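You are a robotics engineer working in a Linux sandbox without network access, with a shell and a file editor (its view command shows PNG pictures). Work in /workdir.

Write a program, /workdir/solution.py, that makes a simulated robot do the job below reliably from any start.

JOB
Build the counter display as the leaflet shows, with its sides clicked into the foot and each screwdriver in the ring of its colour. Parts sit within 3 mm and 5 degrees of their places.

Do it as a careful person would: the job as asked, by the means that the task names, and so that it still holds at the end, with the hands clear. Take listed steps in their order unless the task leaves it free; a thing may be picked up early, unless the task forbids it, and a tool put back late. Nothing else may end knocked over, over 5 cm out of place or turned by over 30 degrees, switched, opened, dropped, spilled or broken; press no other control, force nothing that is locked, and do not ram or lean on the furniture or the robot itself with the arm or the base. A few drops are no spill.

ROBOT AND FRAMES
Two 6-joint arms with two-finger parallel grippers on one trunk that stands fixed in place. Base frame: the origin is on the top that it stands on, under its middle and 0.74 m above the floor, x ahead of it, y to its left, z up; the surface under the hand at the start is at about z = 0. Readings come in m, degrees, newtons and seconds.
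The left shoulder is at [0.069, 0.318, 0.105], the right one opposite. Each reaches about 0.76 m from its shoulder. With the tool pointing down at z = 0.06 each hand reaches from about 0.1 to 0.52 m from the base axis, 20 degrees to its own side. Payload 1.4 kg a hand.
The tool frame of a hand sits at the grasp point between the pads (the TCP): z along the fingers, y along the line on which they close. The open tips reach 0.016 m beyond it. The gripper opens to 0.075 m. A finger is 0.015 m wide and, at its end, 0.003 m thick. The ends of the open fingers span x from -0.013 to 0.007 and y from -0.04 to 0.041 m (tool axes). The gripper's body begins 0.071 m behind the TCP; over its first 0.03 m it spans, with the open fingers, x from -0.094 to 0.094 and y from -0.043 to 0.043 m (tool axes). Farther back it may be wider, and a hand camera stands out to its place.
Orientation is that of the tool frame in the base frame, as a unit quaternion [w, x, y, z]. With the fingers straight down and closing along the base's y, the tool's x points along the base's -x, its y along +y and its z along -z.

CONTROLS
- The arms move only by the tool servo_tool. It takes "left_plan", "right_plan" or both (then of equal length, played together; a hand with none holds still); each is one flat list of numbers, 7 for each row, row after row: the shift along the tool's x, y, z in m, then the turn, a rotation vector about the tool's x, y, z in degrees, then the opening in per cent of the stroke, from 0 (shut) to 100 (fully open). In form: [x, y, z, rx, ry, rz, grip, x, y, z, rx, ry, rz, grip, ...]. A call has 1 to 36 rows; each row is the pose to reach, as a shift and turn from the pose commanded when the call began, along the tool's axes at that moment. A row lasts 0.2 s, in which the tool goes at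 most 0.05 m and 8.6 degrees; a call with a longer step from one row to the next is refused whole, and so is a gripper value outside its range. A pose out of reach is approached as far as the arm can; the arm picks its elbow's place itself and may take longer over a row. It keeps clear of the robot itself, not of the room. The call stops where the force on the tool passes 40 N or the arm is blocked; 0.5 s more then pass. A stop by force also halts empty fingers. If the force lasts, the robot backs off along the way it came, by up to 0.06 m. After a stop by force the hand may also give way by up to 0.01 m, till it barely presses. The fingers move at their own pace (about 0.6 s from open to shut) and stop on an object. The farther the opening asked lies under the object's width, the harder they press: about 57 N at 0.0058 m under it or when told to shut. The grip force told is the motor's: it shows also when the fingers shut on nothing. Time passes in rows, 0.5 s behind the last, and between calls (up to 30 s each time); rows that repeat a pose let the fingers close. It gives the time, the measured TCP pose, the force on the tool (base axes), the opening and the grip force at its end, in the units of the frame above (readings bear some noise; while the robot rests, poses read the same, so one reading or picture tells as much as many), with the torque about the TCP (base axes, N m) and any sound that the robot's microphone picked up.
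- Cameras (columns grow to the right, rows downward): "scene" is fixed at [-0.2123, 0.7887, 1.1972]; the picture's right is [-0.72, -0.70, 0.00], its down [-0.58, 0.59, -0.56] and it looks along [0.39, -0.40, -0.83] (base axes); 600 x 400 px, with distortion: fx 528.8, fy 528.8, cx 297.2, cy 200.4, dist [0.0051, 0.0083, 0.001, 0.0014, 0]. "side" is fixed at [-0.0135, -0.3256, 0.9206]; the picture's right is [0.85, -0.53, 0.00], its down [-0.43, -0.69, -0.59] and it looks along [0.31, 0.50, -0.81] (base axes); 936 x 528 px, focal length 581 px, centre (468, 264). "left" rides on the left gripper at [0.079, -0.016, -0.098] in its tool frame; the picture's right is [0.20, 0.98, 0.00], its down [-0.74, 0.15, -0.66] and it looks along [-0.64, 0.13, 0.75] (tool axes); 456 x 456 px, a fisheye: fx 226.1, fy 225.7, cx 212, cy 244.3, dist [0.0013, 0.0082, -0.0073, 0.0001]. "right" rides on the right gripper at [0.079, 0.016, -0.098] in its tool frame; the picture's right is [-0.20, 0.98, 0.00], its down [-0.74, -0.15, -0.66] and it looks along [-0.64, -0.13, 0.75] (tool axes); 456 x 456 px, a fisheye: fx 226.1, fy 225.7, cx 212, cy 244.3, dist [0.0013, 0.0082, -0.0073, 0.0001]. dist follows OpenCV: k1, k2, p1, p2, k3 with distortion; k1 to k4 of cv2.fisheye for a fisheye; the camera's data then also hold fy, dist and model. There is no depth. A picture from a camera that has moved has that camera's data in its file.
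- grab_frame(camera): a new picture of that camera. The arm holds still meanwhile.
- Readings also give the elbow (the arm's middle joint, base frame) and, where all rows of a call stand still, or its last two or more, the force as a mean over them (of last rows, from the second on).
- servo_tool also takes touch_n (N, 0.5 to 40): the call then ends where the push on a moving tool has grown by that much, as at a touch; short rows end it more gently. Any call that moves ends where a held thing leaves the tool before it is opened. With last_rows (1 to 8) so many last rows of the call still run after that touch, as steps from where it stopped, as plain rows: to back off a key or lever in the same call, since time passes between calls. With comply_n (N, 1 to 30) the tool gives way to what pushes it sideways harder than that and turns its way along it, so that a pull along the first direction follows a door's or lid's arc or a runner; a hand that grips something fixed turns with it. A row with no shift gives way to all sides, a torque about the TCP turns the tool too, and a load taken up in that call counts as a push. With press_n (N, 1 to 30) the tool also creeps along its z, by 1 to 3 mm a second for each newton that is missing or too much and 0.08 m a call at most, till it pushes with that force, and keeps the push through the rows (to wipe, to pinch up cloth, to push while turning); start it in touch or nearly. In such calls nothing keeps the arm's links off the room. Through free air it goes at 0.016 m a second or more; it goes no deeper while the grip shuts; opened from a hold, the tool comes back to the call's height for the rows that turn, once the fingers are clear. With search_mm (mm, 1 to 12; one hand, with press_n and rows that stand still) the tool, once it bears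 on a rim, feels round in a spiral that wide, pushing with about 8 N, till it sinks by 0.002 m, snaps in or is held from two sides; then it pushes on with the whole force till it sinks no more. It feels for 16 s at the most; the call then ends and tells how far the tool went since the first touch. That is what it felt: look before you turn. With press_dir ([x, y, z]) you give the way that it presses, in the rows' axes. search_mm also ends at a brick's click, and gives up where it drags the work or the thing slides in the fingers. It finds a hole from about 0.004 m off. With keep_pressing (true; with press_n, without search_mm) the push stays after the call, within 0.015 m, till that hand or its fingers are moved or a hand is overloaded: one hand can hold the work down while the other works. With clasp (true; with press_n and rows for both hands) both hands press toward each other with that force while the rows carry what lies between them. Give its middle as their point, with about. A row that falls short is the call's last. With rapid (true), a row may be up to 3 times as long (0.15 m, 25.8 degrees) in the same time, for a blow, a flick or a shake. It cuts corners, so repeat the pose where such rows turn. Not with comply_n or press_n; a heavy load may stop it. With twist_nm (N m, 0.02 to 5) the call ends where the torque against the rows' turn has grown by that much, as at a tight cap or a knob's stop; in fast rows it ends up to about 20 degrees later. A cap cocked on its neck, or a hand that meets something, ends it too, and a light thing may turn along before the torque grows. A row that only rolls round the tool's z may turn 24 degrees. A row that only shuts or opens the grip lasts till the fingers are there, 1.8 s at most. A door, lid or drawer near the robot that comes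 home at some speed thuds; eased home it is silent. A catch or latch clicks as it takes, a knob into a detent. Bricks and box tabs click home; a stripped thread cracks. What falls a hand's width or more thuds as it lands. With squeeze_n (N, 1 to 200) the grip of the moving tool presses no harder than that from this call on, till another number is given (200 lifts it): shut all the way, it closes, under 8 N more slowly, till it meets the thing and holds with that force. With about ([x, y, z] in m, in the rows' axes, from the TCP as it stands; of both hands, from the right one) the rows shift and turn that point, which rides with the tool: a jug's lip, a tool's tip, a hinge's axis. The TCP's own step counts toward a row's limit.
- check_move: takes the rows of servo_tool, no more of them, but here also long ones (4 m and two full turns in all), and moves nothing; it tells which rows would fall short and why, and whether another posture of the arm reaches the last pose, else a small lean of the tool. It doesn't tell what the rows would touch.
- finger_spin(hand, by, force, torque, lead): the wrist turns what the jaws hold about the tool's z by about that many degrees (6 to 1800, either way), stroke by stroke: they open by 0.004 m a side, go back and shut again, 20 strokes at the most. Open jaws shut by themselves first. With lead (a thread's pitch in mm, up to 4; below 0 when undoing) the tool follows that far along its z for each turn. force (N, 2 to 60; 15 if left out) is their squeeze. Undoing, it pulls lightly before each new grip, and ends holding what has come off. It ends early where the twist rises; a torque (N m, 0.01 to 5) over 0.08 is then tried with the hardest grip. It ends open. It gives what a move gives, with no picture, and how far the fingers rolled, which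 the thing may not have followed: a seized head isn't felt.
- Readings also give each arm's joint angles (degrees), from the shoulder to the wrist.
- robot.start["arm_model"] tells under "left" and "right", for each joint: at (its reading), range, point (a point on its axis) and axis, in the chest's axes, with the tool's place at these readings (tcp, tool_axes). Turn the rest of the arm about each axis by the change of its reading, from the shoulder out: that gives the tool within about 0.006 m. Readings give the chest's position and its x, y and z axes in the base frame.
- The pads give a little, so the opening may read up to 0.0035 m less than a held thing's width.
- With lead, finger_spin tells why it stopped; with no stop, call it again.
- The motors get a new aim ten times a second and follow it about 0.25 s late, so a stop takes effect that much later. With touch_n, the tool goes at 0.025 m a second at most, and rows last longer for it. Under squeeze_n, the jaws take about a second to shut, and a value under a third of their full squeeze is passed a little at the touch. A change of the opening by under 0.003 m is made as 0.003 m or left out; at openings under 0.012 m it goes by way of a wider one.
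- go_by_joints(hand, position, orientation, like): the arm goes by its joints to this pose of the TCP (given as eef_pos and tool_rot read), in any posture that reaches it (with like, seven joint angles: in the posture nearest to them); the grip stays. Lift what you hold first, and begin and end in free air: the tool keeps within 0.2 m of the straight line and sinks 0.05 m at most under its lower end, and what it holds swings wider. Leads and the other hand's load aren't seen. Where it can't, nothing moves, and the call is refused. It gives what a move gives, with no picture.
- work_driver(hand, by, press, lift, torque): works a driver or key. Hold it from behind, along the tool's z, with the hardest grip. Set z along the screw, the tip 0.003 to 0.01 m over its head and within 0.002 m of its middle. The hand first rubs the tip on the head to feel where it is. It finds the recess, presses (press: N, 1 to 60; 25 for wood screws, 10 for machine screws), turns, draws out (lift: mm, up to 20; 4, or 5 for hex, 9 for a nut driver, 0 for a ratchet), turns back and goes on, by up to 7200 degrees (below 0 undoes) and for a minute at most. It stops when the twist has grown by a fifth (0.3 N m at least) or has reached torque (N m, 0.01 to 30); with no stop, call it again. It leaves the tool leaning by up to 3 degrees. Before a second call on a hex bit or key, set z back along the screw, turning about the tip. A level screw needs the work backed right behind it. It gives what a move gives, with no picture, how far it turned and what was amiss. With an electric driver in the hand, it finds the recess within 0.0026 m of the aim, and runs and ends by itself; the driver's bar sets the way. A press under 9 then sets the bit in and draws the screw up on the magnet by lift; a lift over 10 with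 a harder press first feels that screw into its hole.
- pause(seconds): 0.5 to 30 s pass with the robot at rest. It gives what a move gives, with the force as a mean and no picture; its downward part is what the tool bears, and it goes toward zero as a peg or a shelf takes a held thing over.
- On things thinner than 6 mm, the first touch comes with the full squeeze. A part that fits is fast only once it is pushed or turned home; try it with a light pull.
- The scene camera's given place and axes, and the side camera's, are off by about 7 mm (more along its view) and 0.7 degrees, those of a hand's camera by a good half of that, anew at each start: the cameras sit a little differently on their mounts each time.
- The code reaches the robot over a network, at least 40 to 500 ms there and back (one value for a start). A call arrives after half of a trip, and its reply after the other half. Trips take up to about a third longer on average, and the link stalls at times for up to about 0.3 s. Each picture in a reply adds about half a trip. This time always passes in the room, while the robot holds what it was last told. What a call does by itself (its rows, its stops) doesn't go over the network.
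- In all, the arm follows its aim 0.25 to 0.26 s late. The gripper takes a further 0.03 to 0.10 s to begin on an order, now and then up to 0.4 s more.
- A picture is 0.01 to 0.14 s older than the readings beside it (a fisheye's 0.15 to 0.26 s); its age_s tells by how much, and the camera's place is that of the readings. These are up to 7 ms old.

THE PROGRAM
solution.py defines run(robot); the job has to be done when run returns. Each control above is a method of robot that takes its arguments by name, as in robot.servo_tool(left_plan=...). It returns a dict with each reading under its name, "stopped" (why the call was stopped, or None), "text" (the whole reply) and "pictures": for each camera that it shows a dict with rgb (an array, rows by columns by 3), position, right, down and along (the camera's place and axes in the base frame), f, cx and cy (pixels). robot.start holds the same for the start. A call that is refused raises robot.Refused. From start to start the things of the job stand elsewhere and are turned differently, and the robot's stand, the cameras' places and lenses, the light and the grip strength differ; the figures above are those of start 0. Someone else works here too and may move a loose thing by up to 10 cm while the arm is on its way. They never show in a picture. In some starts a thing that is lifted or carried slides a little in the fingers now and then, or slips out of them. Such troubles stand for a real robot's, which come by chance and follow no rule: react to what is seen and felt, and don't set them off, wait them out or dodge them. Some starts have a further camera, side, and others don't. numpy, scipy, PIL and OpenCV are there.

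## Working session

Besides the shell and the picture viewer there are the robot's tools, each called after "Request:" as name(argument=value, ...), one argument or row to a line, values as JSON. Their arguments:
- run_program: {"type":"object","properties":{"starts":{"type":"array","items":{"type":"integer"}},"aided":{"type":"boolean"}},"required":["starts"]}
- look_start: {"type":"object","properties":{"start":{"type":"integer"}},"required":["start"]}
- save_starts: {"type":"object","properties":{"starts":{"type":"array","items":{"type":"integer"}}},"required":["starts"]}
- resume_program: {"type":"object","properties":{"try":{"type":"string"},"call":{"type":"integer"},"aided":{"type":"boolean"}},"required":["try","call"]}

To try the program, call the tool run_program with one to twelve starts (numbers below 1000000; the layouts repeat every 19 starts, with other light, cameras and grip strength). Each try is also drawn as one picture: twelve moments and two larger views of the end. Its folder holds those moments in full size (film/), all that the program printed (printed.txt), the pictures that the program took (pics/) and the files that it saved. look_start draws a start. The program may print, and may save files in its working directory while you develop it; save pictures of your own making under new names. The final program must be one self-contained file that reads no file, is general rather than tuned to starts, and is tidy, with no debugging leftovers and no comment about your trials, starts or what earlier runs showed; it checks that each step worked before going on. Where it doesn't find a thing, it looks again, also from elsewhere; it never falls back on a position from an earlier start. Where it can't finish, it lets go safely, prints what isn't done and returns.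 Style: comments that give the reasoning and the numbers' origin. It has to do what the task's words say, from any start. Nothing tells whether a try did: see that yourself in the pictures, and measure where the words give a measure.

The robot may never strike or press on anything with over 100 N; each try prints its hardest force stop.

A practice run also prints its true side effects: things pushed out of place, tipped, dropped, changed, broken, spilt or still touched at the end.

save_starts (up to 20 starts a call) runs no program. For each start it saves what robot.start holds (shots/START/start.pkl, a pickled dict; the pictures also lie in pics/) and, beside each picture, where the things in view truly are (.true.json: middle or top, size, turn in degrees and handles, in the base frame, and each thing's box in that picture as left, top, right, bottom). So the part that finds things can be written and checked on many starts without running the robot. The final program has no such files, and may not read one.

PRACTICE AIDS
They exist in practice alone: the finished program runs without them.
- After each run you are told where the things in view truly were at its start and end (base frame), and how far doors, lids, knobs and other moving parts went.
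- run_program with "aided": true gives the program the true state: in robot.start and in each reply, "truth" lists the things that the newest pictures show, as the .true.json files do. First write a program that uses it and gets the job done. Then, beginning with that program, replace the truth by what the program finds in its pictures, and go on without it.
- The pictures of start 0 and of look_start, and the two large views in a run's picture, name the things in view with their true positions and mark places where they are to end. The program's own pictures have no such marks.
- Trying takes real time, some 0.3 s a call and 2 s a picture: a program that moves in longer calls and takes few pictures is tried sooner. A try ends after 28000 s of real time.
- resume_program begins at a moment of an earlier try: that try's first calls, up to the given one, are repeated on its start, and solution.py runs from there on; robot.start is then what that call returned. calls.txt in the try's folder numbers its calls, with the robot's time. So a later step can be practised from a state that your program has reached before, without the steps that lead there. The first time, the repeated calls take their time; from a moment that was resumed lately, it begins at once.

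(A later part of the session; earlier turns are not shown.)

```bash
cd /workdir; ls; wc -l src/*.py dev/*.py; cat dev/build.sh
```

```text
dev
pics
runs
shots
solution.py
src
start0
v
   178 src/a_geometry.py
   271 src/b_shapes.py
   565 src/c_vision.py
   111 src/d_planner.py
   160 src/e_robot.py
    94 src/f_grasps.py
    45 dev/base0.py
    19 dev/col.py
    67 dev/debug.py
    34 dev/e1.py
    45 dev/e2.py
    20 dev/e3.py
    63 dev/fing.py
    19 dev/k0.py
    68 dev/lib.py
    21 dev/m1.py
     9 dev/m2.py
    13 dev/m3.py
    11 dev/m4.py
    19 dev/m5.py
    36 dev/m6.py
     5 dev/m7.py
    11 dev/m8.py
    16 dev/plot.py
     9 dev/sheet.py
    13 dev/t1.py
    27 dev/t2.py
    16 dev/t3.py
    10 dev/t4.py
    26 dev/t5.py
    14 dev/t6.py
    16 dev/t7.py
     9 dev/t8.py
    26 dev/t9.py
    10 dev/tl.py
    74 dev/vis0.py
     5 dev/x1.py
  2155 total
#!/bin/bash
# usage: build.sh [main.py]  -> solution.py with debug hooks; no argument: final
cd /workdir
python3 - "$@" <<'P'
import glob,sys
s='\n\n'.join(open(f).read() for f in sorted(glob.glob('src/*.py')))
if len(sys.argv)>1: s+=open('dev/debug.py').read()+'\n'+open(sys.argv[1]).read()
exec(compile(s,'solution.py','exec'),{});open('solution.py','w').write(s)
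P
```

```bash
cd /workdir; cat src/a_geometry.py src/b_shapes.py
```

```text
import cv2
import numpy as np
from scipy.sparse.csgraph import dijkstra
from scipy.spatial.transform import Rotation

MM = 0.001
HANDS = ("left", "right")


class Trouble(Exception):
    """A step did not work out; the text says what was seen or felt."""


# ---------------------------------------------------------------------------------------------
# Poses (4 x 4, m and degrees; most helpers also take stacks of them)
# ---------------------------------------------------------------------------------------------

def turn(axis, degrees):
    """Pose that turns about axis 0, 1 or 2."""
    angle = np.radians(degrees)
    i, j = (axis + 1) % 3, (axis + 2) % 3
    out = np.zeros(np.shape(angle) + (4, 4))
    out[..., 3, 3] = out[..., axis, axis] = 1
    out[..., i, i] = out[..., j, j] = np.cos(angle)
    out[..., j, i] = np.sin(angle)
    out[..., i, j] = -np.sin(angle)
    return out


def shift(x=0.0, y=0.0, z=0.0):
    offset = np.stack(np.broadcast_arrays(x, y, z), -1)
    out = np.zeros(offset.shape[:-1] + (4, 4)) + np.eye(4)
    out[..., :3, 3] = offset
    return out


def inverse(pose):
    return np.linalg.inv(pose)


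def carry(pose, points):
    """The points (n x 3) moved by the pose or by each pose of a stack."""
    return np.asarray(points, float) @ np.swapaxes(pose[..., :3, :3], -1, -2) + (
        pose[..., None, :3, 3] if np.ndim(points) > 1 else pose[..., :3, 3])


def from_step(step):
    """Pose from six numbers: shift (m) and rotation vector (rad)."""
    step = np.asarray(step, float)
    out = shift(step[..., 0], step[..., 1], step[..., 2])
    out[..., :3, :3] = Rotation.from_rotvec(step[..., 3:]).as_matrix()
    return out


def to_step(pose):
    return np.concatenate([pose[..., :3, 3], Rotation.from_matrix(pose[..., :3, :3]).as_rotvec()], -1)


def gap(a, b):
    """How far two poses lie apart: m and degrees."""
    step = to_step(inverse(a) @ b)
    return np.linalg.norm(step[..., :3], axis=-1), np.degrees(np.linalg.norm(step[..., 3:], axis=-1))


def between(a, b, shares):
    """Poses on the straight way from a to b."""
    return a @ from_step(np.multiply.outer(shares, to_step(inverse(a) @ b)))


def adjoint(pose):
    """Takes a small step (see from_step) in the pose's own axes to one in the outer axes."""
    out = np.zeros((6, 6))
    out[:3, :3] = out[3:, 3:] = pose[:3, :3]
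    out[:3, 3:] = np.cross(pose[:3, 3], pose[:3, :3].T).T
    return out


def spread(mm, degrees):
    """Standard deviations of a step; each argument is one number or three."""
    return np.r_[np.broadcast_to(mm, 3) * MM, np.radians(np.broadcast_to(degrees, 3))]


def heading(direction):
    return np.degrees(np.arctan2(direction[..., 1], direction[..., 0]))


def wrap(degrees):
    return (degrees + 180) % 360 - 180


def unit(vectors):
    return vectors / np.maximum(np.linalg.norm(vectors, axis=-1, keepdims=True), 1e-12)


def ramp(x, zero, one):
    return np.clip((x - zero) / (one - zero), 0, 1)


def box_distance(local, half):
    beyond = np.abs(local) - half
    return np.linalg.norm(np.maximum(beyond, 0), axis=-1) + np.minimum(beyond.max(-1), 0)


def grid(*axes):
    """All combinations of the given values, one flat array for each argument."""
    return [a.ravel() for a in np.meshgrid(*axes, indexing="ij")]


# ---------------------------------------------------------------------------------------------
# Kinematics. Lengths and ranges are those of robot.start["arm_model"] with its joints put upright.
# Joints: base yaw, shoulder, elbow, wrist pitch, wrist yaw, roll, in the same sense for both arms.
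# ---------------------------------------------------------------------------------------------

SHOULDER_OUT, UPPER_ARM, FOREARM, FOREARM_RISE, WRIST = 0.02, 0.264, 0.245, 0.06, 0.074
WRIST_TO_TCP = shift(0.044, 0, 0.1663)
DOWN = turn(1, 180)
JOINT_LOW = np.array([-148.0, -88, 2, -88, -88, -118])
JOINT_HIGH = np.array([148.0, 118, 175, 88, 88, 118])


def link_poses(base, q):
    """Poses of turret, upper arm, forearm, wrist and tool."""
    turret = base @ turn(2, q[..., 0])
    upper = turret @ shift(SHOULDER_OUT) @ turn(1, q[..., 1])
    fore = upper @ shift(z=UPPER_ARM) @ turn(1, q[..., 2] - 90)
    wrist = fore @ shift(FOREARM, 0, FOREARM_RISE) @ turn(1, q[..., 3] - 90)
    tool = wrist @ shift(z=-WRIST) @ turn(0, -q[..., 4]) @ DOWN @ turn(2, q[..., 5]) @ WRIST_TO_TCP
    return turret, upper, fore, wrist, tool


def joint_axes(base, q):
    """The steps of the tool in base axes (see from_step) for one radian of each joint: 6 x 6."""
    turret, upper, fore, wrist, tool = link_poses(base, q)
    centre = wrist @ shift(z=-WRIST)
    frames = [(turret, 2, 1), (upper, 1, 1), (fore, 1, 1), (wrist, 1, 1), (centre, 0, -1),
              (tool @ inverse(WRIST_TO_TCP), 2, 1)]
    return np.stack([sign * adjoint(frame)[:, 3 + axis] for frame, axis, sign in frames], 1)


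def weight_torques(q):
    """Rough torques (N m) of the arm's own weight on its joints; only their trend matters."""
    shoulder, fore, pitch = np.radians(np.moveaxis(np.cumsum(q[..., 1:4], -1), -1, 0))
    yaw, roll = np.radians(q[..., 4]), np.radians(q[..., 5])
    on_pitch = np.sin(pitch) * (0.8 + 0.45 * np.cos(yaw))
    on_elbow = on_pitch + 4.0 * np.sin(fore) - 1.1 * np.cos(fore)
    return np.stack([0 * yaw, on_elbow + 7.2 * np.sin(shoulder), on_elbow, on_pitch, 0.45 * np.cos(pitch) * np.sin(yaw),
                     -0.07 * np.sin(pitch) * np.sin(roll)], -1)


def solve_joints(base, tool):
    """Joint angles (elbow up) for a tool pose, and the degrees left to the nearest limit."""
    centre = (inverse(base) @ tool @ inverse(WRIST_TO_TCP))[..., :3, 3]
    yaw = heading(centre)
    along = (turn(2, -yaw) @ tool)[..., :3, 2]
    wrist_yaw = -np.degrees(np.arcsin(np.clip(along[..., 1], -1, 1)))
    pitch = (np.arctan2(along[..., 0], along[..., 2]) + 0.5) % (2 * np.pi) - 0.5
    radius = np.hypot(centre[..., 0], centre[..., 1])
    out = radius - SHOULDER_OUT - WRIST * np.sin(pitch)
    up = centre[..., 2] - WRIST * np.cos(pitch)
    fore = np.hypot(FOREARM, FOREARM_RISE)
    cosine = (out ** 2 + up ** 2 - UPPER_ARM ** 2 - fore ** 2) / (2 * UPPER_ARM * fore)
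    bend = np.arccos(np.clip(cosine, -1, 1))
    shoulder = np.degrees(np.arctan2(out, up) - np.arctan2(fore * np.sin(bend), UPPER_ARM + fore * np.cos(bend)))
    elbow = np.degrees(bend + np.arctan2(FOREARM_RISE, FOREARM))
    pitch = np.degrees(pitch)
    rest = inverse(turn(2, yaw) @ turn(1, pitch - 180) @ turn(0, -wrist_yaw) @ DOWN) @ tool
    q = np.stack([yaw, shoulder, elbow, pitch - shoulder - elbow, wrist_yaw, heading(rest[..., :3, 0])], -1)
    return q, np.where(cosine < 1, joint_room(q), -1.0)


def joint_room(q):
    """Degrees to the nearest limit. Postures near the singular ones (elbow stretched, wrist turned
    square, wrist over the base axis) count as limits: small tool moves need wide joint moves there."""
    room = np.minimum(q - JOINT_LOW, JOINT_HIGH - q).min(-1)
    shoulder, fore, pitch = np.radians(np.moveaxis(np.cumsum(q[..., 1:4], -1), -1, 0))
    radius = (SHOULDER_OUT + UPPER_ARM * np.sin(shoulder) + FOREARM * np.sin(fore)
              - FOREARM_RISE * np.cos(fore) + WRIST * np.sin(pitch))
    return np.minimum.reduce([room, (q[..., 2] - 25) / 2, 78 - np.abs(q[..., 4]), (radius - 0.09) * 300])


# ---------------------------------------------------------------------------------------------
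# Shapes, in mm. Outer sizes are the parts' own; details were measured in rectified close-ups.
# ---------------------------------------------------------------------------------------------

PURPLE, WOOD, RED, BLUE, YELLOW, GREEN, ORANGE, STEEL, BLACK, PAPER = range(10)
# Kinds of edge: between two faces, round a dark opening, between two colours on one face, and one
# that is always seen against the background.
RIM, OPENING, PRINT, OUTLINE = range(4)


class Shape:
    """What the cameras and the planner know of a thing."""

    def __init__(self):
        self.edges = np.zeros((0, 15))   # point, tangent, the normals of both faces, colour, kind, slack
        self.probes = np.zeros((0, 5))   # point, colour, +1 where that colour must be and -1 where not
        self.boxes = np.zeros((0, 2, 3))  # middle, half size
        self.shrink = 0.6 * MM           # the boxes hide the thing's own edges only this far inside
        self.proof = 0.7                 # the share of its edges that a picture must bear out
        self.stances = [(np.eye(4), spread(0.1, 0.05))]   # how it may rest, and how exactly

    def edge(self, a, b, normal, other, colour, kind=RIM, spacing=4.0, slack=1.0):
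        """Samples along a straight edge. For an opening or a print, `other` points away from the colour."""
        a, b = np.asarray(a, float), np.asarray(b, float)
        length = np.linalg.norm(b - a)
        count = max(1, int(length / spacing))
        points = a + np.outer(np.linspace(0, 1, count + 2)[1:-1], b - a)
        rest = np.r_[(b - a) / length, unit(np.asarray(normal, float)), unit(np.asarray(other, float)), colour, kind, slack]
        self.edges = np.vstack([self.edges, np.c_[points * MM, np.tile(rest, (count, 1))]])

    def outline(self, corners, normal, colour, kind, spacing=4.0, hole=False):
        """A closed line on a face, anticlockwise about its normal; the colour lies outside a hole."""
        corners = np.asarray(corners, float)
        for a, b in zip(corners, np.roll(corners, -1, 0)):
            self.edge(a, b, normal, np.cross(b - a, normal) * (-1 if hole else 1), colour, kind, spacing)

    def prism(self, corners, depth, colour, spacing=4.0):
        """A flat part: corners of one face, anticlockwise about `depth`, which leads to the other."""
        corners, depth = np.asarray(corners, float), np.asarray(depth, float)
        outward = unit(np.cross(np.roll(corners, -1, 0) - corners, depth))
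        for k, (a, b) in enumerate(zip(corners, np.roll(corners, -1, 0))):
            if np.linalg.norm(b - a) > 4:
                self.edge(a, b, -depth, outward[k], colour, spacing=spacing)
                self.edge(a + depth, b + depth, depth, outward[k], colour, spacing=spacing)
            if np.cross(outward[k - 1], outward[k]) @ depth > 0:
                self.edge(a, a + depth, outward[k - 1], outward[k], colour, spacing=min(spacing, 3.0))

    def loft(self, profile, sides, colour, spacing=3.0):
        """A faceted round part about z from (z, radius) pairs, with corners on the y axis."""
        angles = np.radians(90 + 360 * np.arange(sides) / sides)
        spokes = np.c_[np.cos(angles), np.sin(angles), np.zeros(sides)]
        rings = [spokes * radius + [0, 0, z] for z, radius in profile]
        for low, high in zip(rings, rings[1:]):
            faces = np.cross(np.roll(low, -1, 0) - low, high - low)
            for k in range(sides):
                self.edge(low[k], high[k], faces[k - 1], faces[k], colour, spacing=spacing)
        return rings

    def box(self, low, high):
        low, high = np.array(low) * MM, np.array(high) * MM
        self.boxes = np.concatenate([self.boxes, [[(low + high) / 2, np.abs(high - low) / 2]]])

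    def probe(self, x, y, z, colour, sign=1):
        points = np.stack(grid(x, y, z), -1) * MM
        self.probes = np.vstack([self.probes, np.c_[points, np.tile([colour, sign], (len(points), 1))]])

    def skin(self, spacing=0.012):
        """Points all over the boxes, for the planner."""
        out = []
        for middle, half in self.boxes:
            axes = [np.linspace(-h, h, int(2 * h / spacing) + 2) for h in half]
            points = np.stack(grid(*axes), -1)
            out.append(middle + points[(np.abs(points) > half - 1e-6).sum(1) >= 2])
        return np.vstack(out)


def rectangle(half_x, half_y, z, y=0.0):
    return [(-half_x, y - half_y, z), (half_x, y - half_y, z), (half_x, y + half_y, z), (-half_x, y + half_y, z)]


def circle(radius, y, z, sides):
    """A polygon whose sides touch the circle at their middles, where the samples lie."""
    angles = np.linspace(0, 2 * np.pi, sides, endpoint=False)
    radius = radius / np.cos(np.pi / sides)
    return np.c_[radius * np.cos(angles), y + radius * np.sin(angles), np.full(sides, z)]


def board(half_x, half_y, height, colour, spacing):
    shape = Shape()
    shape.prism(rectangle(half_x, half_y, 0), (0, 0, height), colour, spacing)
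    shape.box((-half_x, -half_y, 0), (half_x, half_y, height))
    return shape


# The display's axes: x to its back, y to the left as seen from the front, z up.
SIDE_Y, FOOT_TOP, RAIL_TOP, REST_TOP = 110, 26, 14, 25
TAB_DEPTH, TENON_HEIGHT, POST_TOP, FORK_X, FORK_BOTTOM = 19, 16, 170, 51, 136
STEPS = {"three-hole rail": (12, 96), "two-hole rail": (-38, 48)}   # tenon's x, step's height on the side
# Ring colours and their y, as in the leaflet's view from above.
RINGS = {"three-hole rail": {RED: 72, BLUE: 0, YELLOW: -72}, "two-hole rail": {GREEN: 36, ORANGE: -36}}
DRIVERS = {"yellow driver": YELLOW, "blue driver": BLUE, "red driver": RED,   # in the leaflet's order
           "orange driver": ORANGE, "green driver": GREEN}
# The rest's slots, as the poses of what stands in them.
IN_REST = {"first side": shift(-0.04, 0.07, REST_TOP * MM), "second side": shift(-0.04, 0, REST_TOP * MM),
           "sign": shift(0, -0.07, 0.005) @ turn(2, 90)}


def foot_shape():
    shape = board(66, 130, FOOT_TOP, PURPLE, 5)
    for y in (-SIDE_Y, SIDE_Y):
        shape.outline(rectangle(35.3, 4.9, FOOT_TOP, y), (0, 0, 1), PURPLE, OPENING, 2.5, hole=True)
    shape.probe(np.linspace(-58, 58, 5), [-123, -90, -45, 0, 45, 90, 123], FOOT_TOP, PURPLE)
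    shape.probe([-80, 80], np.linspace(-120, 120, 7), FOOT_TOP / 2, PURPLE, -1)
    shape.probe(np.linspace(-55, 55, 4), [-144, 144], FOOT_TOP / 2, PURPLE, -1)
    return shape


def rail_shape(rings):
    shape = board(20, 128, RAIL_TOP, WOOD, 4)
    for y in (-SIDE_Y, SIDE_Y):
        shape.outline(rectangle(10.3, 4.9, RAIL_TOP, y), (0, 0, 1), WOOD, OPENING, 2.5, hole=True)
    for colour, y in rings.items():
        shape.outline(circle(18, y, RAIL_TOP, 28), (0, 0, 1), colour, PRINT)
        shape.outline(circle(5.5, y, RAIL_TOP, 8), (0, 0, 1), colour, PRINT, hole=True)
        shape.probe([-9, 9], [y - 9, y + 9], RAIL_TOP, colour)
        shape.probe([-12, 12], y, RAIL_TOP, colour)
        shape.probe(0, [y - 12, y + 12], RAIL_TOP, colour)
        shape.probe([-12, 12], [y - 25, y + 25], RAIL_TOP, WOOD)
    shape.probe([-14, 14], [-122, -100, 100, 122], RAIL_TOP, WOOD)
    shape.probe([-32, 32], np.linspace(-120, 120, 7), RAIL_TOP / 2, WOOD, -1)
    shape.probe(0, [-140, 140], RAIL_TOP / 2, WOOD, -1)
    return shape


def side_shape():
    """The origin lies midway between the shoulders that sit on the foot."""
    def tenon(x, z):
        top = z + TENON_HEIGHT
        return [(x - 10, z), (x - 10, top - 2), (x - 8, top), (x + 8, top), (x + 10, top - 2), (x + 10, z)]

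    profile = [(-62, 0), (-62, 48), *tenon(*STEPS["two-hole rail"]), (-14, 48), (-14, 96),
               *tenon(*STEPS["three-hole rail"]), (40, 96), (40, POST_TOP), (46, POST_TOP), (48, POST_TOP - 3),
               (48, FORK_BOTTOM), (54, FORK_BOTTOM), (54, POST_TOP - 3), (56, POST_TOP), (62, POST_TOP), (62, 0),
               (35, 0), (35, 3 - TAB_DEPTH), (32, -TAB_DEPTH), (-32, -TAB_DEPTH), (-35, 3 - TAB_DEPTH), (-35, 0)]
    shape = Shape()
    shape.stances = [(shift(z=REST_TOP * MM), spread(0.7, (2.5, 0.5, 0)))]   # it can lean in its slot
    shape.prism([(x, -4.5, z) for x, z in profile], (0, 9, 0), WOOD, 3.5)
    for x0, x1, z0, z1 in [(-35, 35, -TAB_DEPTH, 0), (-62, 62, 0, 48), (-14, 62, 48, 96), (-48, -28, 48, 64),
                           (2, 22, 96, 112), (40, 62, 96, POST_TOP)]:
        shape.box((x0, -4.5, z0), (x1, 4.5, z1))
    shape.probe([-56, -30, 0, 30, 56], 0, [8, 40], WOOD)
    shape.probe([-7, 25, 56], 0, [65, 90], WOOD)
    shape.probe([46, 56], 0, [110, 130], WOOD)
    shape.probe([44, 58], 0, [150, 165], WOOD)
    shape.probe(-38, 0, 57, WOOD)
    shape.probe(12, 0, 105, WOOD)
    for x, z in [(-72, 35), (-60, 62), (-38, 78), (-26, 90), (-10, 110), (12, 126), (28, 140), (28, 165),
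                 (51, 182), (73, 165), (73, 130), (73, 95), (73, 60)]:
        shape.probe(x, 0, z, WOOD, -1)
    return shape


def sign_shape():
    """The origin lies at the middle of the lower edge. Both faces bear the same print."""
    shape = board(2.5, 130, 110, PURPLE, 5)
    shape.stances = [(shift(z=5 * MM), spread(0.7, (0.3, 2.5, 0)))]
    shape.probe(0, np.linspace(-118, 118, 7), [22, 98], PURPLE)
    shape.probe(0, [-118, 118], [47, 72], PURPLE)
    shape.probe(0, np.linspace(-118, 118, 7), 120, PURPLE, -1)
    shape.probe(0, [-140, 140], [30, 60, 95], PURPLE, -1)
    return shape


def rest_shape():
    shape = board(138, 88, REST_TOP, WOOD, 6)
    shape.probe(np.linspace(-128, 128, 6), [-40, 35, 80], REST_TOP, WOOD)
    shape.probe([-152, 152], np.linspace(-75, 75, 4), 12, WOOD, -1)
    shape.probe(np.linspace(-120, 120, 5), [-102, 102], 12, WOOD, -1)
    return shape


def driver_shape(colour, stubby):
    """z runs from the handle's front face toward its butt; lying on a flat, x is up."""
    if stubby:
        handle, butt, shaft, blade, radius = [(0, 10), (5, 14.4), (9, 14.4), (18, 11.5), (29, 14.4), (39, 14.4), (50, 11)], 56, 40, 13, 3.0
    else:
        handle, butt, shaft, blade, radius = [(0, 9.5), (6, 14.4), (12, 14.4), (30, 11), (52, 14.4), (93, 14.4)], 100, 100, 12, 2.75
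    shape = Shape()
    shape.shaft, shape.butt, shape.shrink = shaft * MM, butt * MM, 5 * MM
    shape.stances = [(shift(z=12.5 * MM) @ turn(1, -90), spread(0.3, (2, 0.5, 0)))]
    rings = shape.loft(handle, 6, colour)
    for k in range(6):
        for ring, inner, kind in ((rings[0], rings[1], RIM), (rings[-1], rings[-2], PRINT)):
            along = ring[k] - ring[k - 1]
            face = np.cross(along, (inner[k] - ring[k]) * (1 if kind == RIM else -1))
            shape.edge(ring[k - 1], ring[k], face, (0, 0, -1 if kind == RIM else 1), colour, kind, 3)
    shape.loft([(blade - shaft, radius), (0, radius)], 12, STEEL, 4)
    shape.loft([(1 - shaft, radius - 0.8), (blade - shaft, radius - 0.4)], 12, BLACK, 2)
    shape.box((-12.5, -14.4, 0), (12.5, 14.4, butt))
    shape.box((-radius, -radius, -shaft), (radius, radius, 0))
    for z in np.linspace(6, butt - 13, 6):
        shape.probe(0, [-7, 7], z, colour)
        shape.probe(0, [-22, 22], z, colour, -1)
    shape.probe(0, [-7, 7], [-14, butt + 8], colour, -1)
    return shape


LEAFLET_LEAN = 26.8   # an A3 sheet (297 mm) that stands 265 mm high


def leaflet_shape():
    """The origin lies at the middle of the lower edge, z up the sheet, x into it."""
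    shape = Shape()
    shape.outline([(0, 210, 1), (0, -210, 1), (0, -210, 297), (0, 210, 297)], (-1, 0, 0), PAPER, PRINT, 8)
    shape.stances = [(turn(1, LEAFLET_LEAN), spread(1, (0.2, 1, 0)))]
    shape.proof = 0.45   # it hardly stands out from the wall
    shape.box((0, -210, 0), (3, 210, 297))
    shape.probe(0, [-195, -10, 20, 195], [8, 40, 80], PAPER)
    shape.probe(0, np.linspace(-190, 190, 7), -14, PAPER, -1)
    shape.probe(0, [-224, 224], [10, 40], PAPER, -1)
    shape.probe(0, np.linspace(-155, -45, 5), 76, PURPLE)
    shape.probe(0, [-150, -50], 30, WOOD)
    shape.probe(0, np.linspace(-155, -45, 5), [7, 105], PURPLE, -1)
    return shape


def finger_shape(width):
    """The outlines of both fingers in the tool's axes, measured in the hand cameras' pictures."""
    corners = np.array([(-53.6, 2.5, -40.4), (-17.8, 0.06, -0.85), (-4.2, 0, 14.4), (7, 0, 14.3),
                        (6.8, 2.76, 13.9), (7.2, 7.3, -13.1), (7.3, 22.4, -49.5)])
    outward = [(0, -1, 0), (0, -1, 0), (0, -1, 1), (0, 0, 1), (0, 1, 0), (0, 1, 0)]
    shape = Shape()
    for mirror in ([1, 1, 1], [1, -1, 1]):
        line = (corners + [0, width / MM / 2, 0]) * mirror
        for a, b, away in zip(line, line[1:], outward):
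            shape.edge(a, b, (0, 0, 0), np.multiply(away, mirror), BLACK, OUTLINE, 3)
    return shape


def arm_boxes(width):
    """What hides things from a camera: boxes round each link of link_poses."""
    turret, upper, fore, wrist, tool = [Shape() for _ in range(5)]
    turret.box((-45, -45, -105), (55, 45, 35))
    upper.box((-38, -45, -30), (38, 45, 300))
    fore.box((-35, -40, -35), (275, 40, 95))
    wrist.box((-35, -35, -105), (105, 35, 35))
    tool.box((-95, -57, -92), (8, 57, -60))
    tool.box((-95, -32, -210), (-10, 32, -92))
    for side in (-1, 1):
        for back, thick, low, high in [(-18, 6, 0, 16), (-32, 9, -15, 0), (-46, 16, -30, -15),
                                       (-60, 22, -45, -30), (-88, 28, -62, -45)]:
            tool.box((back, side * width / MM / 2, low), (8.5, side * (width / MM / 2 + thick), high))
    return [link.boxes for link in (turret, upper, fore, wrist, tool)]


def arm_spheres(width):
    """Spheres (middle and radius, m) that fill the upper arm, forearm, wrist and hand."""
    upper = [(0, 0, z, 42) for z in (150, 210, 264)]
    fore = [(40, 0, 40, 38), *((x, 0, 60, 34) for x in (90, 130, 170, 210, 245))]
    wrist = [(0, 0, -40, 30), (0, 0, -74, 32), (45, 0, -74, 32), (75, 0, -74, 32)]
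    hand = [(x, y, -77, 17) for x in (-78, -55, -32, -10) for y in (-40, -14, 14, 40)]
    hand += [(-44, 0, z, 30) for z in (-110, -135, -160)] + [(-80, 0, -103, 20)]
    hand += [(x, 0, -126, 13) for x in (0, 20, 40, 60)]
    for side in (-1, 1):
        for z, back, thick in [(13.5, -6, 4), (7, -12, 4.5), (0, -18, 5.2), (-8, -25, 6.6), (-17, -33, 9),
                               (-27, -42, 13), (-39, -53, 18), (-52, -80, 24)]:
            hand += [(x, side * (width / MM + thick) / 2, z, thick / 2)
                     for x in np.linspace(back + thick / 2, 7.5 - thick / 2, 4)]
    return [np.array(spheres) * MM for spheres in (upper, fore, wrist, hand)]
```

```bash
cd /workdir; sed -n 1,330p src/c_vision.py
```

```text
# ---------------------------------------------------------------------------------------------
# Pictures
# ---------------------------------------------------------------------------------------------

# ln(red / green) and ln(blue / green) of each material once the table is made grey, the share of
# that which is left where the surface shines, and the scatter.
COLOURS = {PURPLE: (0.95, 0.62, 0.4, 0.16), WOOD: (0.27, -0.45, 0.65, 0.1), RED: (1.4, -0.3, 0.55, 0.2),
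           BLUE: (-0.55, 0.72, 0.5, 0.17), YELLOW: (0.22, -1.8, 0.55, 0.17), GREEN: (-0.9, -0.68, 0.55, 0.18),
           ORANGE: (0.75, -0.85, 0.7, 0.13), PAPER: (0.05, -0.08, 0.0, 0.1)}


def chroma(rgb):
    logs = np.log(rgb + 3)   # the 3 counts keep the grain of dark pixels from looking like colour
    return logs[..., ::2] - logs[..., 1:2]


def sample(image, pixels):
    """Interpolated values at pixels (rows x columns x 2)."""
    return cv2.remap(image, pixels.astype(np.float32), None, cv2.INTER_LINEAR, borderMode=cv2.BORDER_REPLICATE)


def hidden(eye, points, boxes):
    """Which points lie behind one of the boxes (a stack of poses, and half sizes)."""
    poses, half = boxes
    local = inverse(poses)
    start = carry(local, eye)[:, None].astype(np.float32)
    way = carry(local, points).astype(np.float32) - start
    way[way == 0] = 1e-9
    middle, reach = -start / way, np.abs(half[:, None].astype(np.float32) / way)
    enter, leave = (middle - reach).max(-1), (middle + reach).min(-1)
    return ((enter < leave) & (enter < 1) & (enter > 0)).any(0)


class Picture:
    def __init__(self, camera, data):
        self.camera, self.data = camera, data
        self.fisheye = data.get("model") == "fisheye"
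        self.rgb = data["rgb"].astype(np.float32)
        self.tones = np.sqrt(self.rgb)   # evens out the grain between light and dark
        self.maps = {}

    def pixels(self, local):
        """Where points in the camera's axes are drawn."""
        data, k = self.data, self.data.get("dist", np.zeros(5))
        x, y, z = np.moveaxis(local, -1, 0)
        if self.fisheye:
            radius = np.hypot(x, y) + 1e-12
            angle = np.minimum(np.arctan2(radius, z), 1.4)
            scale = angle * np.polyval([*k[3::-1], 1], angle * angle) / radius
            x, y = x * scale, y * scale
        else:
            x, y = np.clip([x, y] / np.maximum(z, 1e-3), -2, 2)
            square = x * x + y * y
            scale = np.polyval([k[4], k[1], k[0], 1], square)
            x, y = (x * scale + 2 * k[2] * x * y + k[3] * (square + 2 * x * x),
                    y * scale + 2 * k[3] * x * y + k[2] * (square + 2 * y * y))
        return np.stack([data["f"] * x + data["cx"], data.get("fy", data["f"]) * y + data["cy"]], -1)

    def within(self, pixels, margin=3):
        size = np.array(self.rgb.shape[1::-1])
        inside = ((pixels > margin) & (pixels < size - 1 - margin)).all(-1)
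        if self.fisheye:   # the corners beyond the lens's circle are black
            inside &= np.linalg.norm(pixels - size / 2, axis=-1) < 0.52 * size[0] - margin
        return inside

    def balance(self, eye):
        """Takes the colour cast off: the table, gathered over this camera's pictures, is grey."""
        table = np.stack(grid(np.arange(0.05, 0.5, 0.02), np.arange(-0.4, 0.5, 0.02), 0.0), -1)
        pixels = self.pixels(carry(inverse(eye), table))
        smooth = cv2.GaussianBlur(self.rgb, (0, 0), 0.6)
        seen = sample(smooth, pixels[None])[0][self.within(pixels)]
        greys = chroma(seen)[(np.abs(chroma(seen)).max(-1) < 0.25) & (seen.min(-1) > 55)]
        self.camera.greys = np.vstack([self.camera.greys, greys])[:3000]
        self.chroma = chroma(smooth) - np.median(self.camera.greys, 0).astype(np.float32)
        self.light = smooth.max(-1)

    def likeness(self, colour):
        """How well each pixel fits the material: 0 to 1."""
        if colour not in self.maps:
            grey = ramp(np.abs(self.chroma).max(-1), 0.45, 0.25)
            if colour == BLACK:
                value = grey * ramp(self.light, 90, 60)
            elif colour == STEEL:
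                value = grey
            else:
                a, b, faded, scatter = COLOURS[colour]
                share = np.clip(self.chroma @ np.float32([a, b]) / (a * a + b * b), faded, 1.3)
                miss = np.hypot(self.chroma[..., 0] - share * a, self.chroma[..., 1] - share * b)
                value = ramp(miss, 1.6 * scatter, 0.7 * scatter)
                if colour == PAPER:
                    value = value * ramp(self.light / np.median(self.light[self.light > 55]), 1.05, 1.3)
            self.maps[colour] = value.astype(np.float32)
        return self.maps[colour]

    def probe(self, shape, poses, eye, boxes):
        """For each pose of a stack: how much of the shape's colours the picture shows (-1 to 1),
        and the share of its probes that are in view."""
        pixels = self.pixels(carry(inverse(eye) @ poses, shape.probes[:, :3]))
        seen = self.within(pixels) & (sample(self.blocked(eye, boxes), pixels) < 0.5)
        total, share = np.zeros((2, len(poses)))
        colours, signs = shape.probes[:, 3:].T
        wanted = np.unique(colours[signs > 0])
        for colour in wanted:
            values = sample(self.likeness(int(colour)), pixels)
            inner, outer = (colours == colour) & (signs > 0), (colours == colour) & (signs < 0)
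            total += ((2 * values - 1) * seen)[:, inner].mean(1)
            share += seen[:, inner].mean(1)
            if outer.any():
                total -= (values * seen)[:, outer].mean(1)
        return total / len(wanted), share / len(wanted)

    def blocked(self, eye, boxes):
        """A mask of what the arms cover."""
        if "arms" not in self.maps:
            mask = np.zeros(self.rgb.shape[:2], np.float32)
            spread = np.stack(grid(*[np.linspace(-1, 1, 4)] * 3), -1)
            for pose, half in zip(*boxes):
                local = carry(inverse(eye) @ pose, spread * half)
                if (local[:, 2] > 0.02).sum() > 8:
                    cv2.fillConvexPoly(mask, cv2.convexHull(self.pixels(local[local[:, 2] > 0.02]).astype(np.int32)), 1)
            self.maps["arms"] = mask
        return self.maps["arms"]

    def trace(self, pixels, normals, reach, colours, kinds):
        """Looks along each normal, `reach` pixels either way, for the edge that is expected there.
        Gives how far out it lies and how clear it is (0 to 1)."""
        steps = np.arange(-np.ceil(reach.max()) - 3, np.ceil(reach.max()) + 3.1, 0.5)
        lines = pixels[:, None] + steps[:, None] * normals[:, None]
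        along = (normals[:, ::-1] * [1, -1])[:, None]
        tones = sum(sample(self.tones, lines + k * along) for k in (-0.8, 0, 0.8)) / 3
        change = cv2.GaussianBlur(tones[:, 2:] - tones[:, :-2], (5, 1), 1.0)[:, 4:-4]
        contrast = np.linalg.norm(change, axis=-1)
        like = np.zeros(lines.shape[:2], np.float32)
        for colour in np.unique(colours):
            like[colours == colour] = sample(self.likeness(int(colour)), lines[colours == colour])
        inner = np.maximum(like[:, 2:-8], like[:, :-10] * 0.8)
        outer = np.minimum(like[:, 8:-2], like[:, 10:])
        kind, darker = kinds[:, None], change.sum(-1) < 0
        fits = np.select([kind == RIM, kind == OPENING, colours[:, None] == STEEL],
                         [0.7 * np.maximum(inner, outer) * (0.4 + 0.6 * np.minimum(inner, outer)), inner * darker, 0.7],
                         inner * (1 - 0.55 * outer))
        peak = np.zeros_like(fits, bool)
        peak[:, 1:-1] = (contrast[:, 1:-1] >= contrast[:, :-2]) & (contrast[:, 1:-1] > contrast[:, 2:])
        steps = steps[5:-5]
        clear = peak * fits * ramp(contrast, 0.12, 0.4) * (0.6 + 0.4 * ramp(contrast, 0.4, 2.0))
        clear = clear * (np.abs(steps) <= reach[:, None])
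        best = np.clip((clear * np.exp(-0.7 * (steps / reach[:, None]) ** 2)).argmax(1), 1, len(steps) - 2)
        rows = np.arange(len(best))
        before, at, after = (contrast[rows, best + k] for k in (-1, 0, 1))
        fine = np.clip(0.5 * (before - after) / np.minimum(before - 2 * at + after, -1e-6), -0.5, 0.5)
        return steps[best] + 0.5 * fine, clear[rows, best]


# ---------------------------------------------------------------------------------------------
# What is known of the room. One Kalman filter holds the things, the cameras and the arms' own
# errors, so that each picture of any thing also tells where the hand truly is.
# ---------------------------------------------------------------------------------------------

SLOP = spread(1.2, 0.3)   # how far a hand lies from where the model of its arm's errors puts it


class Node:
    """A camera or a thing: its pose in its parent's axes (or the base's), known only roughly."""

    def __init__(self, world, name, parent=None, pose=None, shape=None, sigma=np.zeros(6)):
        self.world, self.name, self.parent, self.pose, self.shape = world, name, parent, pose, shape
        self.span = world.allot(self, sigma)
        self.greys = np.zeros((1, 2))

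    def place(self):
        own = self.pose @ from_step(self.world.trial[self.span][:6])
        return self.parent.place() @ own if self.parent else own

    def slope(self):
        """The node's step in base axes for each of the filter's unknowns."""
        out = self.parent.slope() if self.parent else np.zeros((6, len(self.world.trial)))
        out[:, self.span] += adjoint(self.place())
        return out

    def commit(self):
        if self.pose is not None:
            self.pose = self.pose @ from_step(self.world.trial[self.span][:6])

    def loosen(self, sigma, about=np.eye(4)):
        """Allows for an unseen move about a frame given in the node's axes."""
        span, root = slice(self.span.start, self.span.start + 6), adjoint(about) * sigma
        self.world.cover[span, span] += root @ root.T

    def reset(self, parent, pose, sigma):
        self.parent, self.pose = parent, pose
        self.world.cover[self.span] = self.world.cover[:, self.span] = 0
        self.loosen(sigma)

    def attach(self, parent):
        """Gives the node another parent; its place and what is known of it stay."""
        place, change = self.place(), np.eye(len(self.world.trial))
        change[self.span] = adjoint(inverse(place)) @ (self.slope() - (parent.slope() if parent else 0))
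        self.world.cover = change @ self.world.cover @ change.T
        self.parent, self.pose = parent, inverse(parent.place()) @ place if parent else place

    def turn_over(self, symmetry):
        """Swaps the pose for one that looks the same."""
        change = np.eye(len(self.world.trial))
        change[self.span, self.span] = adjoint(inverse(symmetry))
        self.pose, self.world.cover = self.pose @ symmetry, change @ self.world.cover @ change.T

    def settle(self, stance, sigma):
        """Takes it as measured that the thing rests in this stance: at that height and level."""
        self.attach(None)
        world, frame = self.world, self.place() @ inverse(stance)
        level = shift(*frame[:2, 3]) @ turn(2, heading(frame[:3, 0]))
        rows = (adjoint(inverse(level)) @ self.slope())[2:5] / sigma[2:5, None]
        gain = np.linalg.solve(rows @ world.cover @ rows.T + np.eye(3), rows @ world.cover).T
        world.trial = -gain @ (to_step(inverse(level) @ frame)[2:5] / sigma[2:5])
        world.commit(world.cover - gain @ rows @ world.cover)

    def rides(self, other):
        return self is other or (self.parent is not None and self.parent.rides(other))


class Arm(Node):
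    """The tool's true pose. Behind a small leftover step (the node's own pose), the unknowns are
    each joint's zero error, each joint's sag per N m, and a step of the whole arm."""

    def __init__(self, world, hand, start):
        sigma = np.r_[SLOP, np.radians([1, 1, 1, 3, 3, 3]), np.radians([0, 0.1, 0.2, 0.6, 0.6, 0.6]), spread(5, 0.5)]
        super().__init__(world, hand, None, np.eye(4), None, sigma)
        self.errors = np.r_[np.zeros(6), np.radians([0, 0.05, 0.15, 0.4, 0.6, 0.6]), np.zeros(6)]
        self.base = shift(0.06, 0.3 if hand == "left" else -0.3, 0.1051)
        # Pointing down, the tips are off by millimetres though the angles are off by degrees: the
        # arm's step largely undoes the zero errors there.
        usual = self.base @ shift(0.3, 0, -0.05) @ DOWN
        axes, tie = joint_axes(self.base, solve_joints(self.base, usual)[0]), np.eye(len(sigma))
        tie[18:21, 6:12] = -(axes[:3] + np.cross(axes[3:].T, usual[:3, 3]).T)
        world.cover[self.span, self.span] = (tie * sigma) @ (tie * sigma).T
        self.read_joints = None
        self.note(start)
        self.told_mount = inverse(self.read) @ camera_pose(start["pictures"][hand])
        self.camera = Node(world, hand, self, self.told_mount, sigma=spread(3, 0.3))

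    def note(self, reply):
        w, x, y, z = reply[self.name + "_tool_rot"]
        read = shift(*reply[self.name + "_eef_pos"])
        read[:3, :3] = Rotation.from_quat([x, y, z, w]).as_matrix()
        self.width = reply[self.name + "_width"]
        self.follow(read)

    def follow(self, read):
        """Takes a new reading. The farther the joints went, the less of the leftover step stays."""
        joints = solve_joints(self.base, read)[0]
        if self.read_joints is not None:
            self.slacken(np.exp(-np.linalg.norm(joints - self.read_joints) / 40))
        self.read, self.read_joints = read, joints

    def slacken(self, keep):
        own = slice(self.span.start, self.span.start + 6)
        self.pose = from_step(keep * to_step(self.pose))
        self.world.cover[own] *= keep
        self.world.cover[:, own] *= keep
        self.loosen(SLOP * np.sqrt(1 - keep ** 2))

    def truth(self, read_joints):
        """The arm's true base and joint angles for read ones."""
        zero, sag, step = (self.errors + self.world.trial[self.span][6:]).reshape(3, 6)
        return self.base @ from_step(step), read_joints + np.degrees(zero + sag * weight_torques(read_joints))

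    def links(self, read_joints):
        *links, tool = link_poses(*self.truth(read_joints))
        return [*links, tool @ super().place()]

    def place(self):
        return self.links(self.read_joints)[-1]

    def solve(self, tool):
        """The joint readings at which the tool truly has this pose, and their room to the limits."""
        true, room = solve_joints(self.truth(self.read_joints)[0], tool @ inverse(self.pose))
        read = true
        for _ in range(2):
            read = read + true - self.truth(read)[1]
        return read, np.minimum(room, joint_room(read))

    def slope(self):
        base, joints = self.truth(self.read_joints)
        axes, out = joint_axes(base, joints), np.zeros((6, len(self.world.trial)))
        out[:, self.span] = np.c_[adjoint(self.place()), axes, axes * weight_torques(self.read_joints), adjoint(base)]
        return out

    def commit(self):
        super().commit()
        self.errors = self.errors + self.world.trial[self.span][6:]

    def boxes(self):
        return gather([(pose, boxes, 0) for pose, boxes in zip(self.links(self.read_joints), arm_boxes(self.width))])


def camera_pose(data):
    out = shift(*data["position"])
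    out[:3, :3] = Rotation.from_matrix(np.c_[data["right"], data["down"], data["along"]]).as_matrix()
    return out


def gather(items):
    """Poses and half sizes of all boxes, from (pose, boxes, shrink) triples."""
    return (np.concatenate([pose @ shift(*boxes[:, 0].T) for pose, boxes, _ in items]),
            np.concatenate([np.maximum(boxes[:, 1] - shrink, 1e-5) for _, boxes, shrink in items]))


def join(*boxes):
    return tuple(np.concatenate(part) for part in zip(*boxes))


class Sight:
    """The edges of one thing that a picture should show, and how the picture bears them out."""

    def __init__(self, picture, thing, shape, eye, boxes):
        self.picture, self.thing = picture, thing
        relative = inverse(eye) @ thing.place()
        edges = shape.edges
        toward = unit(inverse(relative)[:3, 3] - edges[:, :3])
        first, second = (edges[:, 6:9] * toward).sum(1), (edges[:, 9:12] * toward).sum(1)
        kinds, rim = edges[:, 13].copy(), edges[:, 13] == RIM
        outline = rim & (first * second < 0)
        crease = rim & (np.minimum(first, second) > 0.15) & ((edges[:, 6:9] * edges[:, 9:12]).sum(1) < 0.3)
        kinds[outline] = OUTLINE
        keep = (kinds == OUTLINE) | crease | (~rim & (first > 0.2))
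        # Round a hole the colour lies outside, so `away` always leads off the colour.
        away = edges[:, 9:12] + edges[:, 6:9] * rim[:, None] * np.where(outline, 1, -1)[:, None]
        local = carry(relative, edges[:, :3])
        pixels = picture.pixels(local)
        tangent = (picture.pixels(local + 1e-4 * edges[:, 3:6] @ relative[:3, :3].T) - pixels) / 1e-4
```

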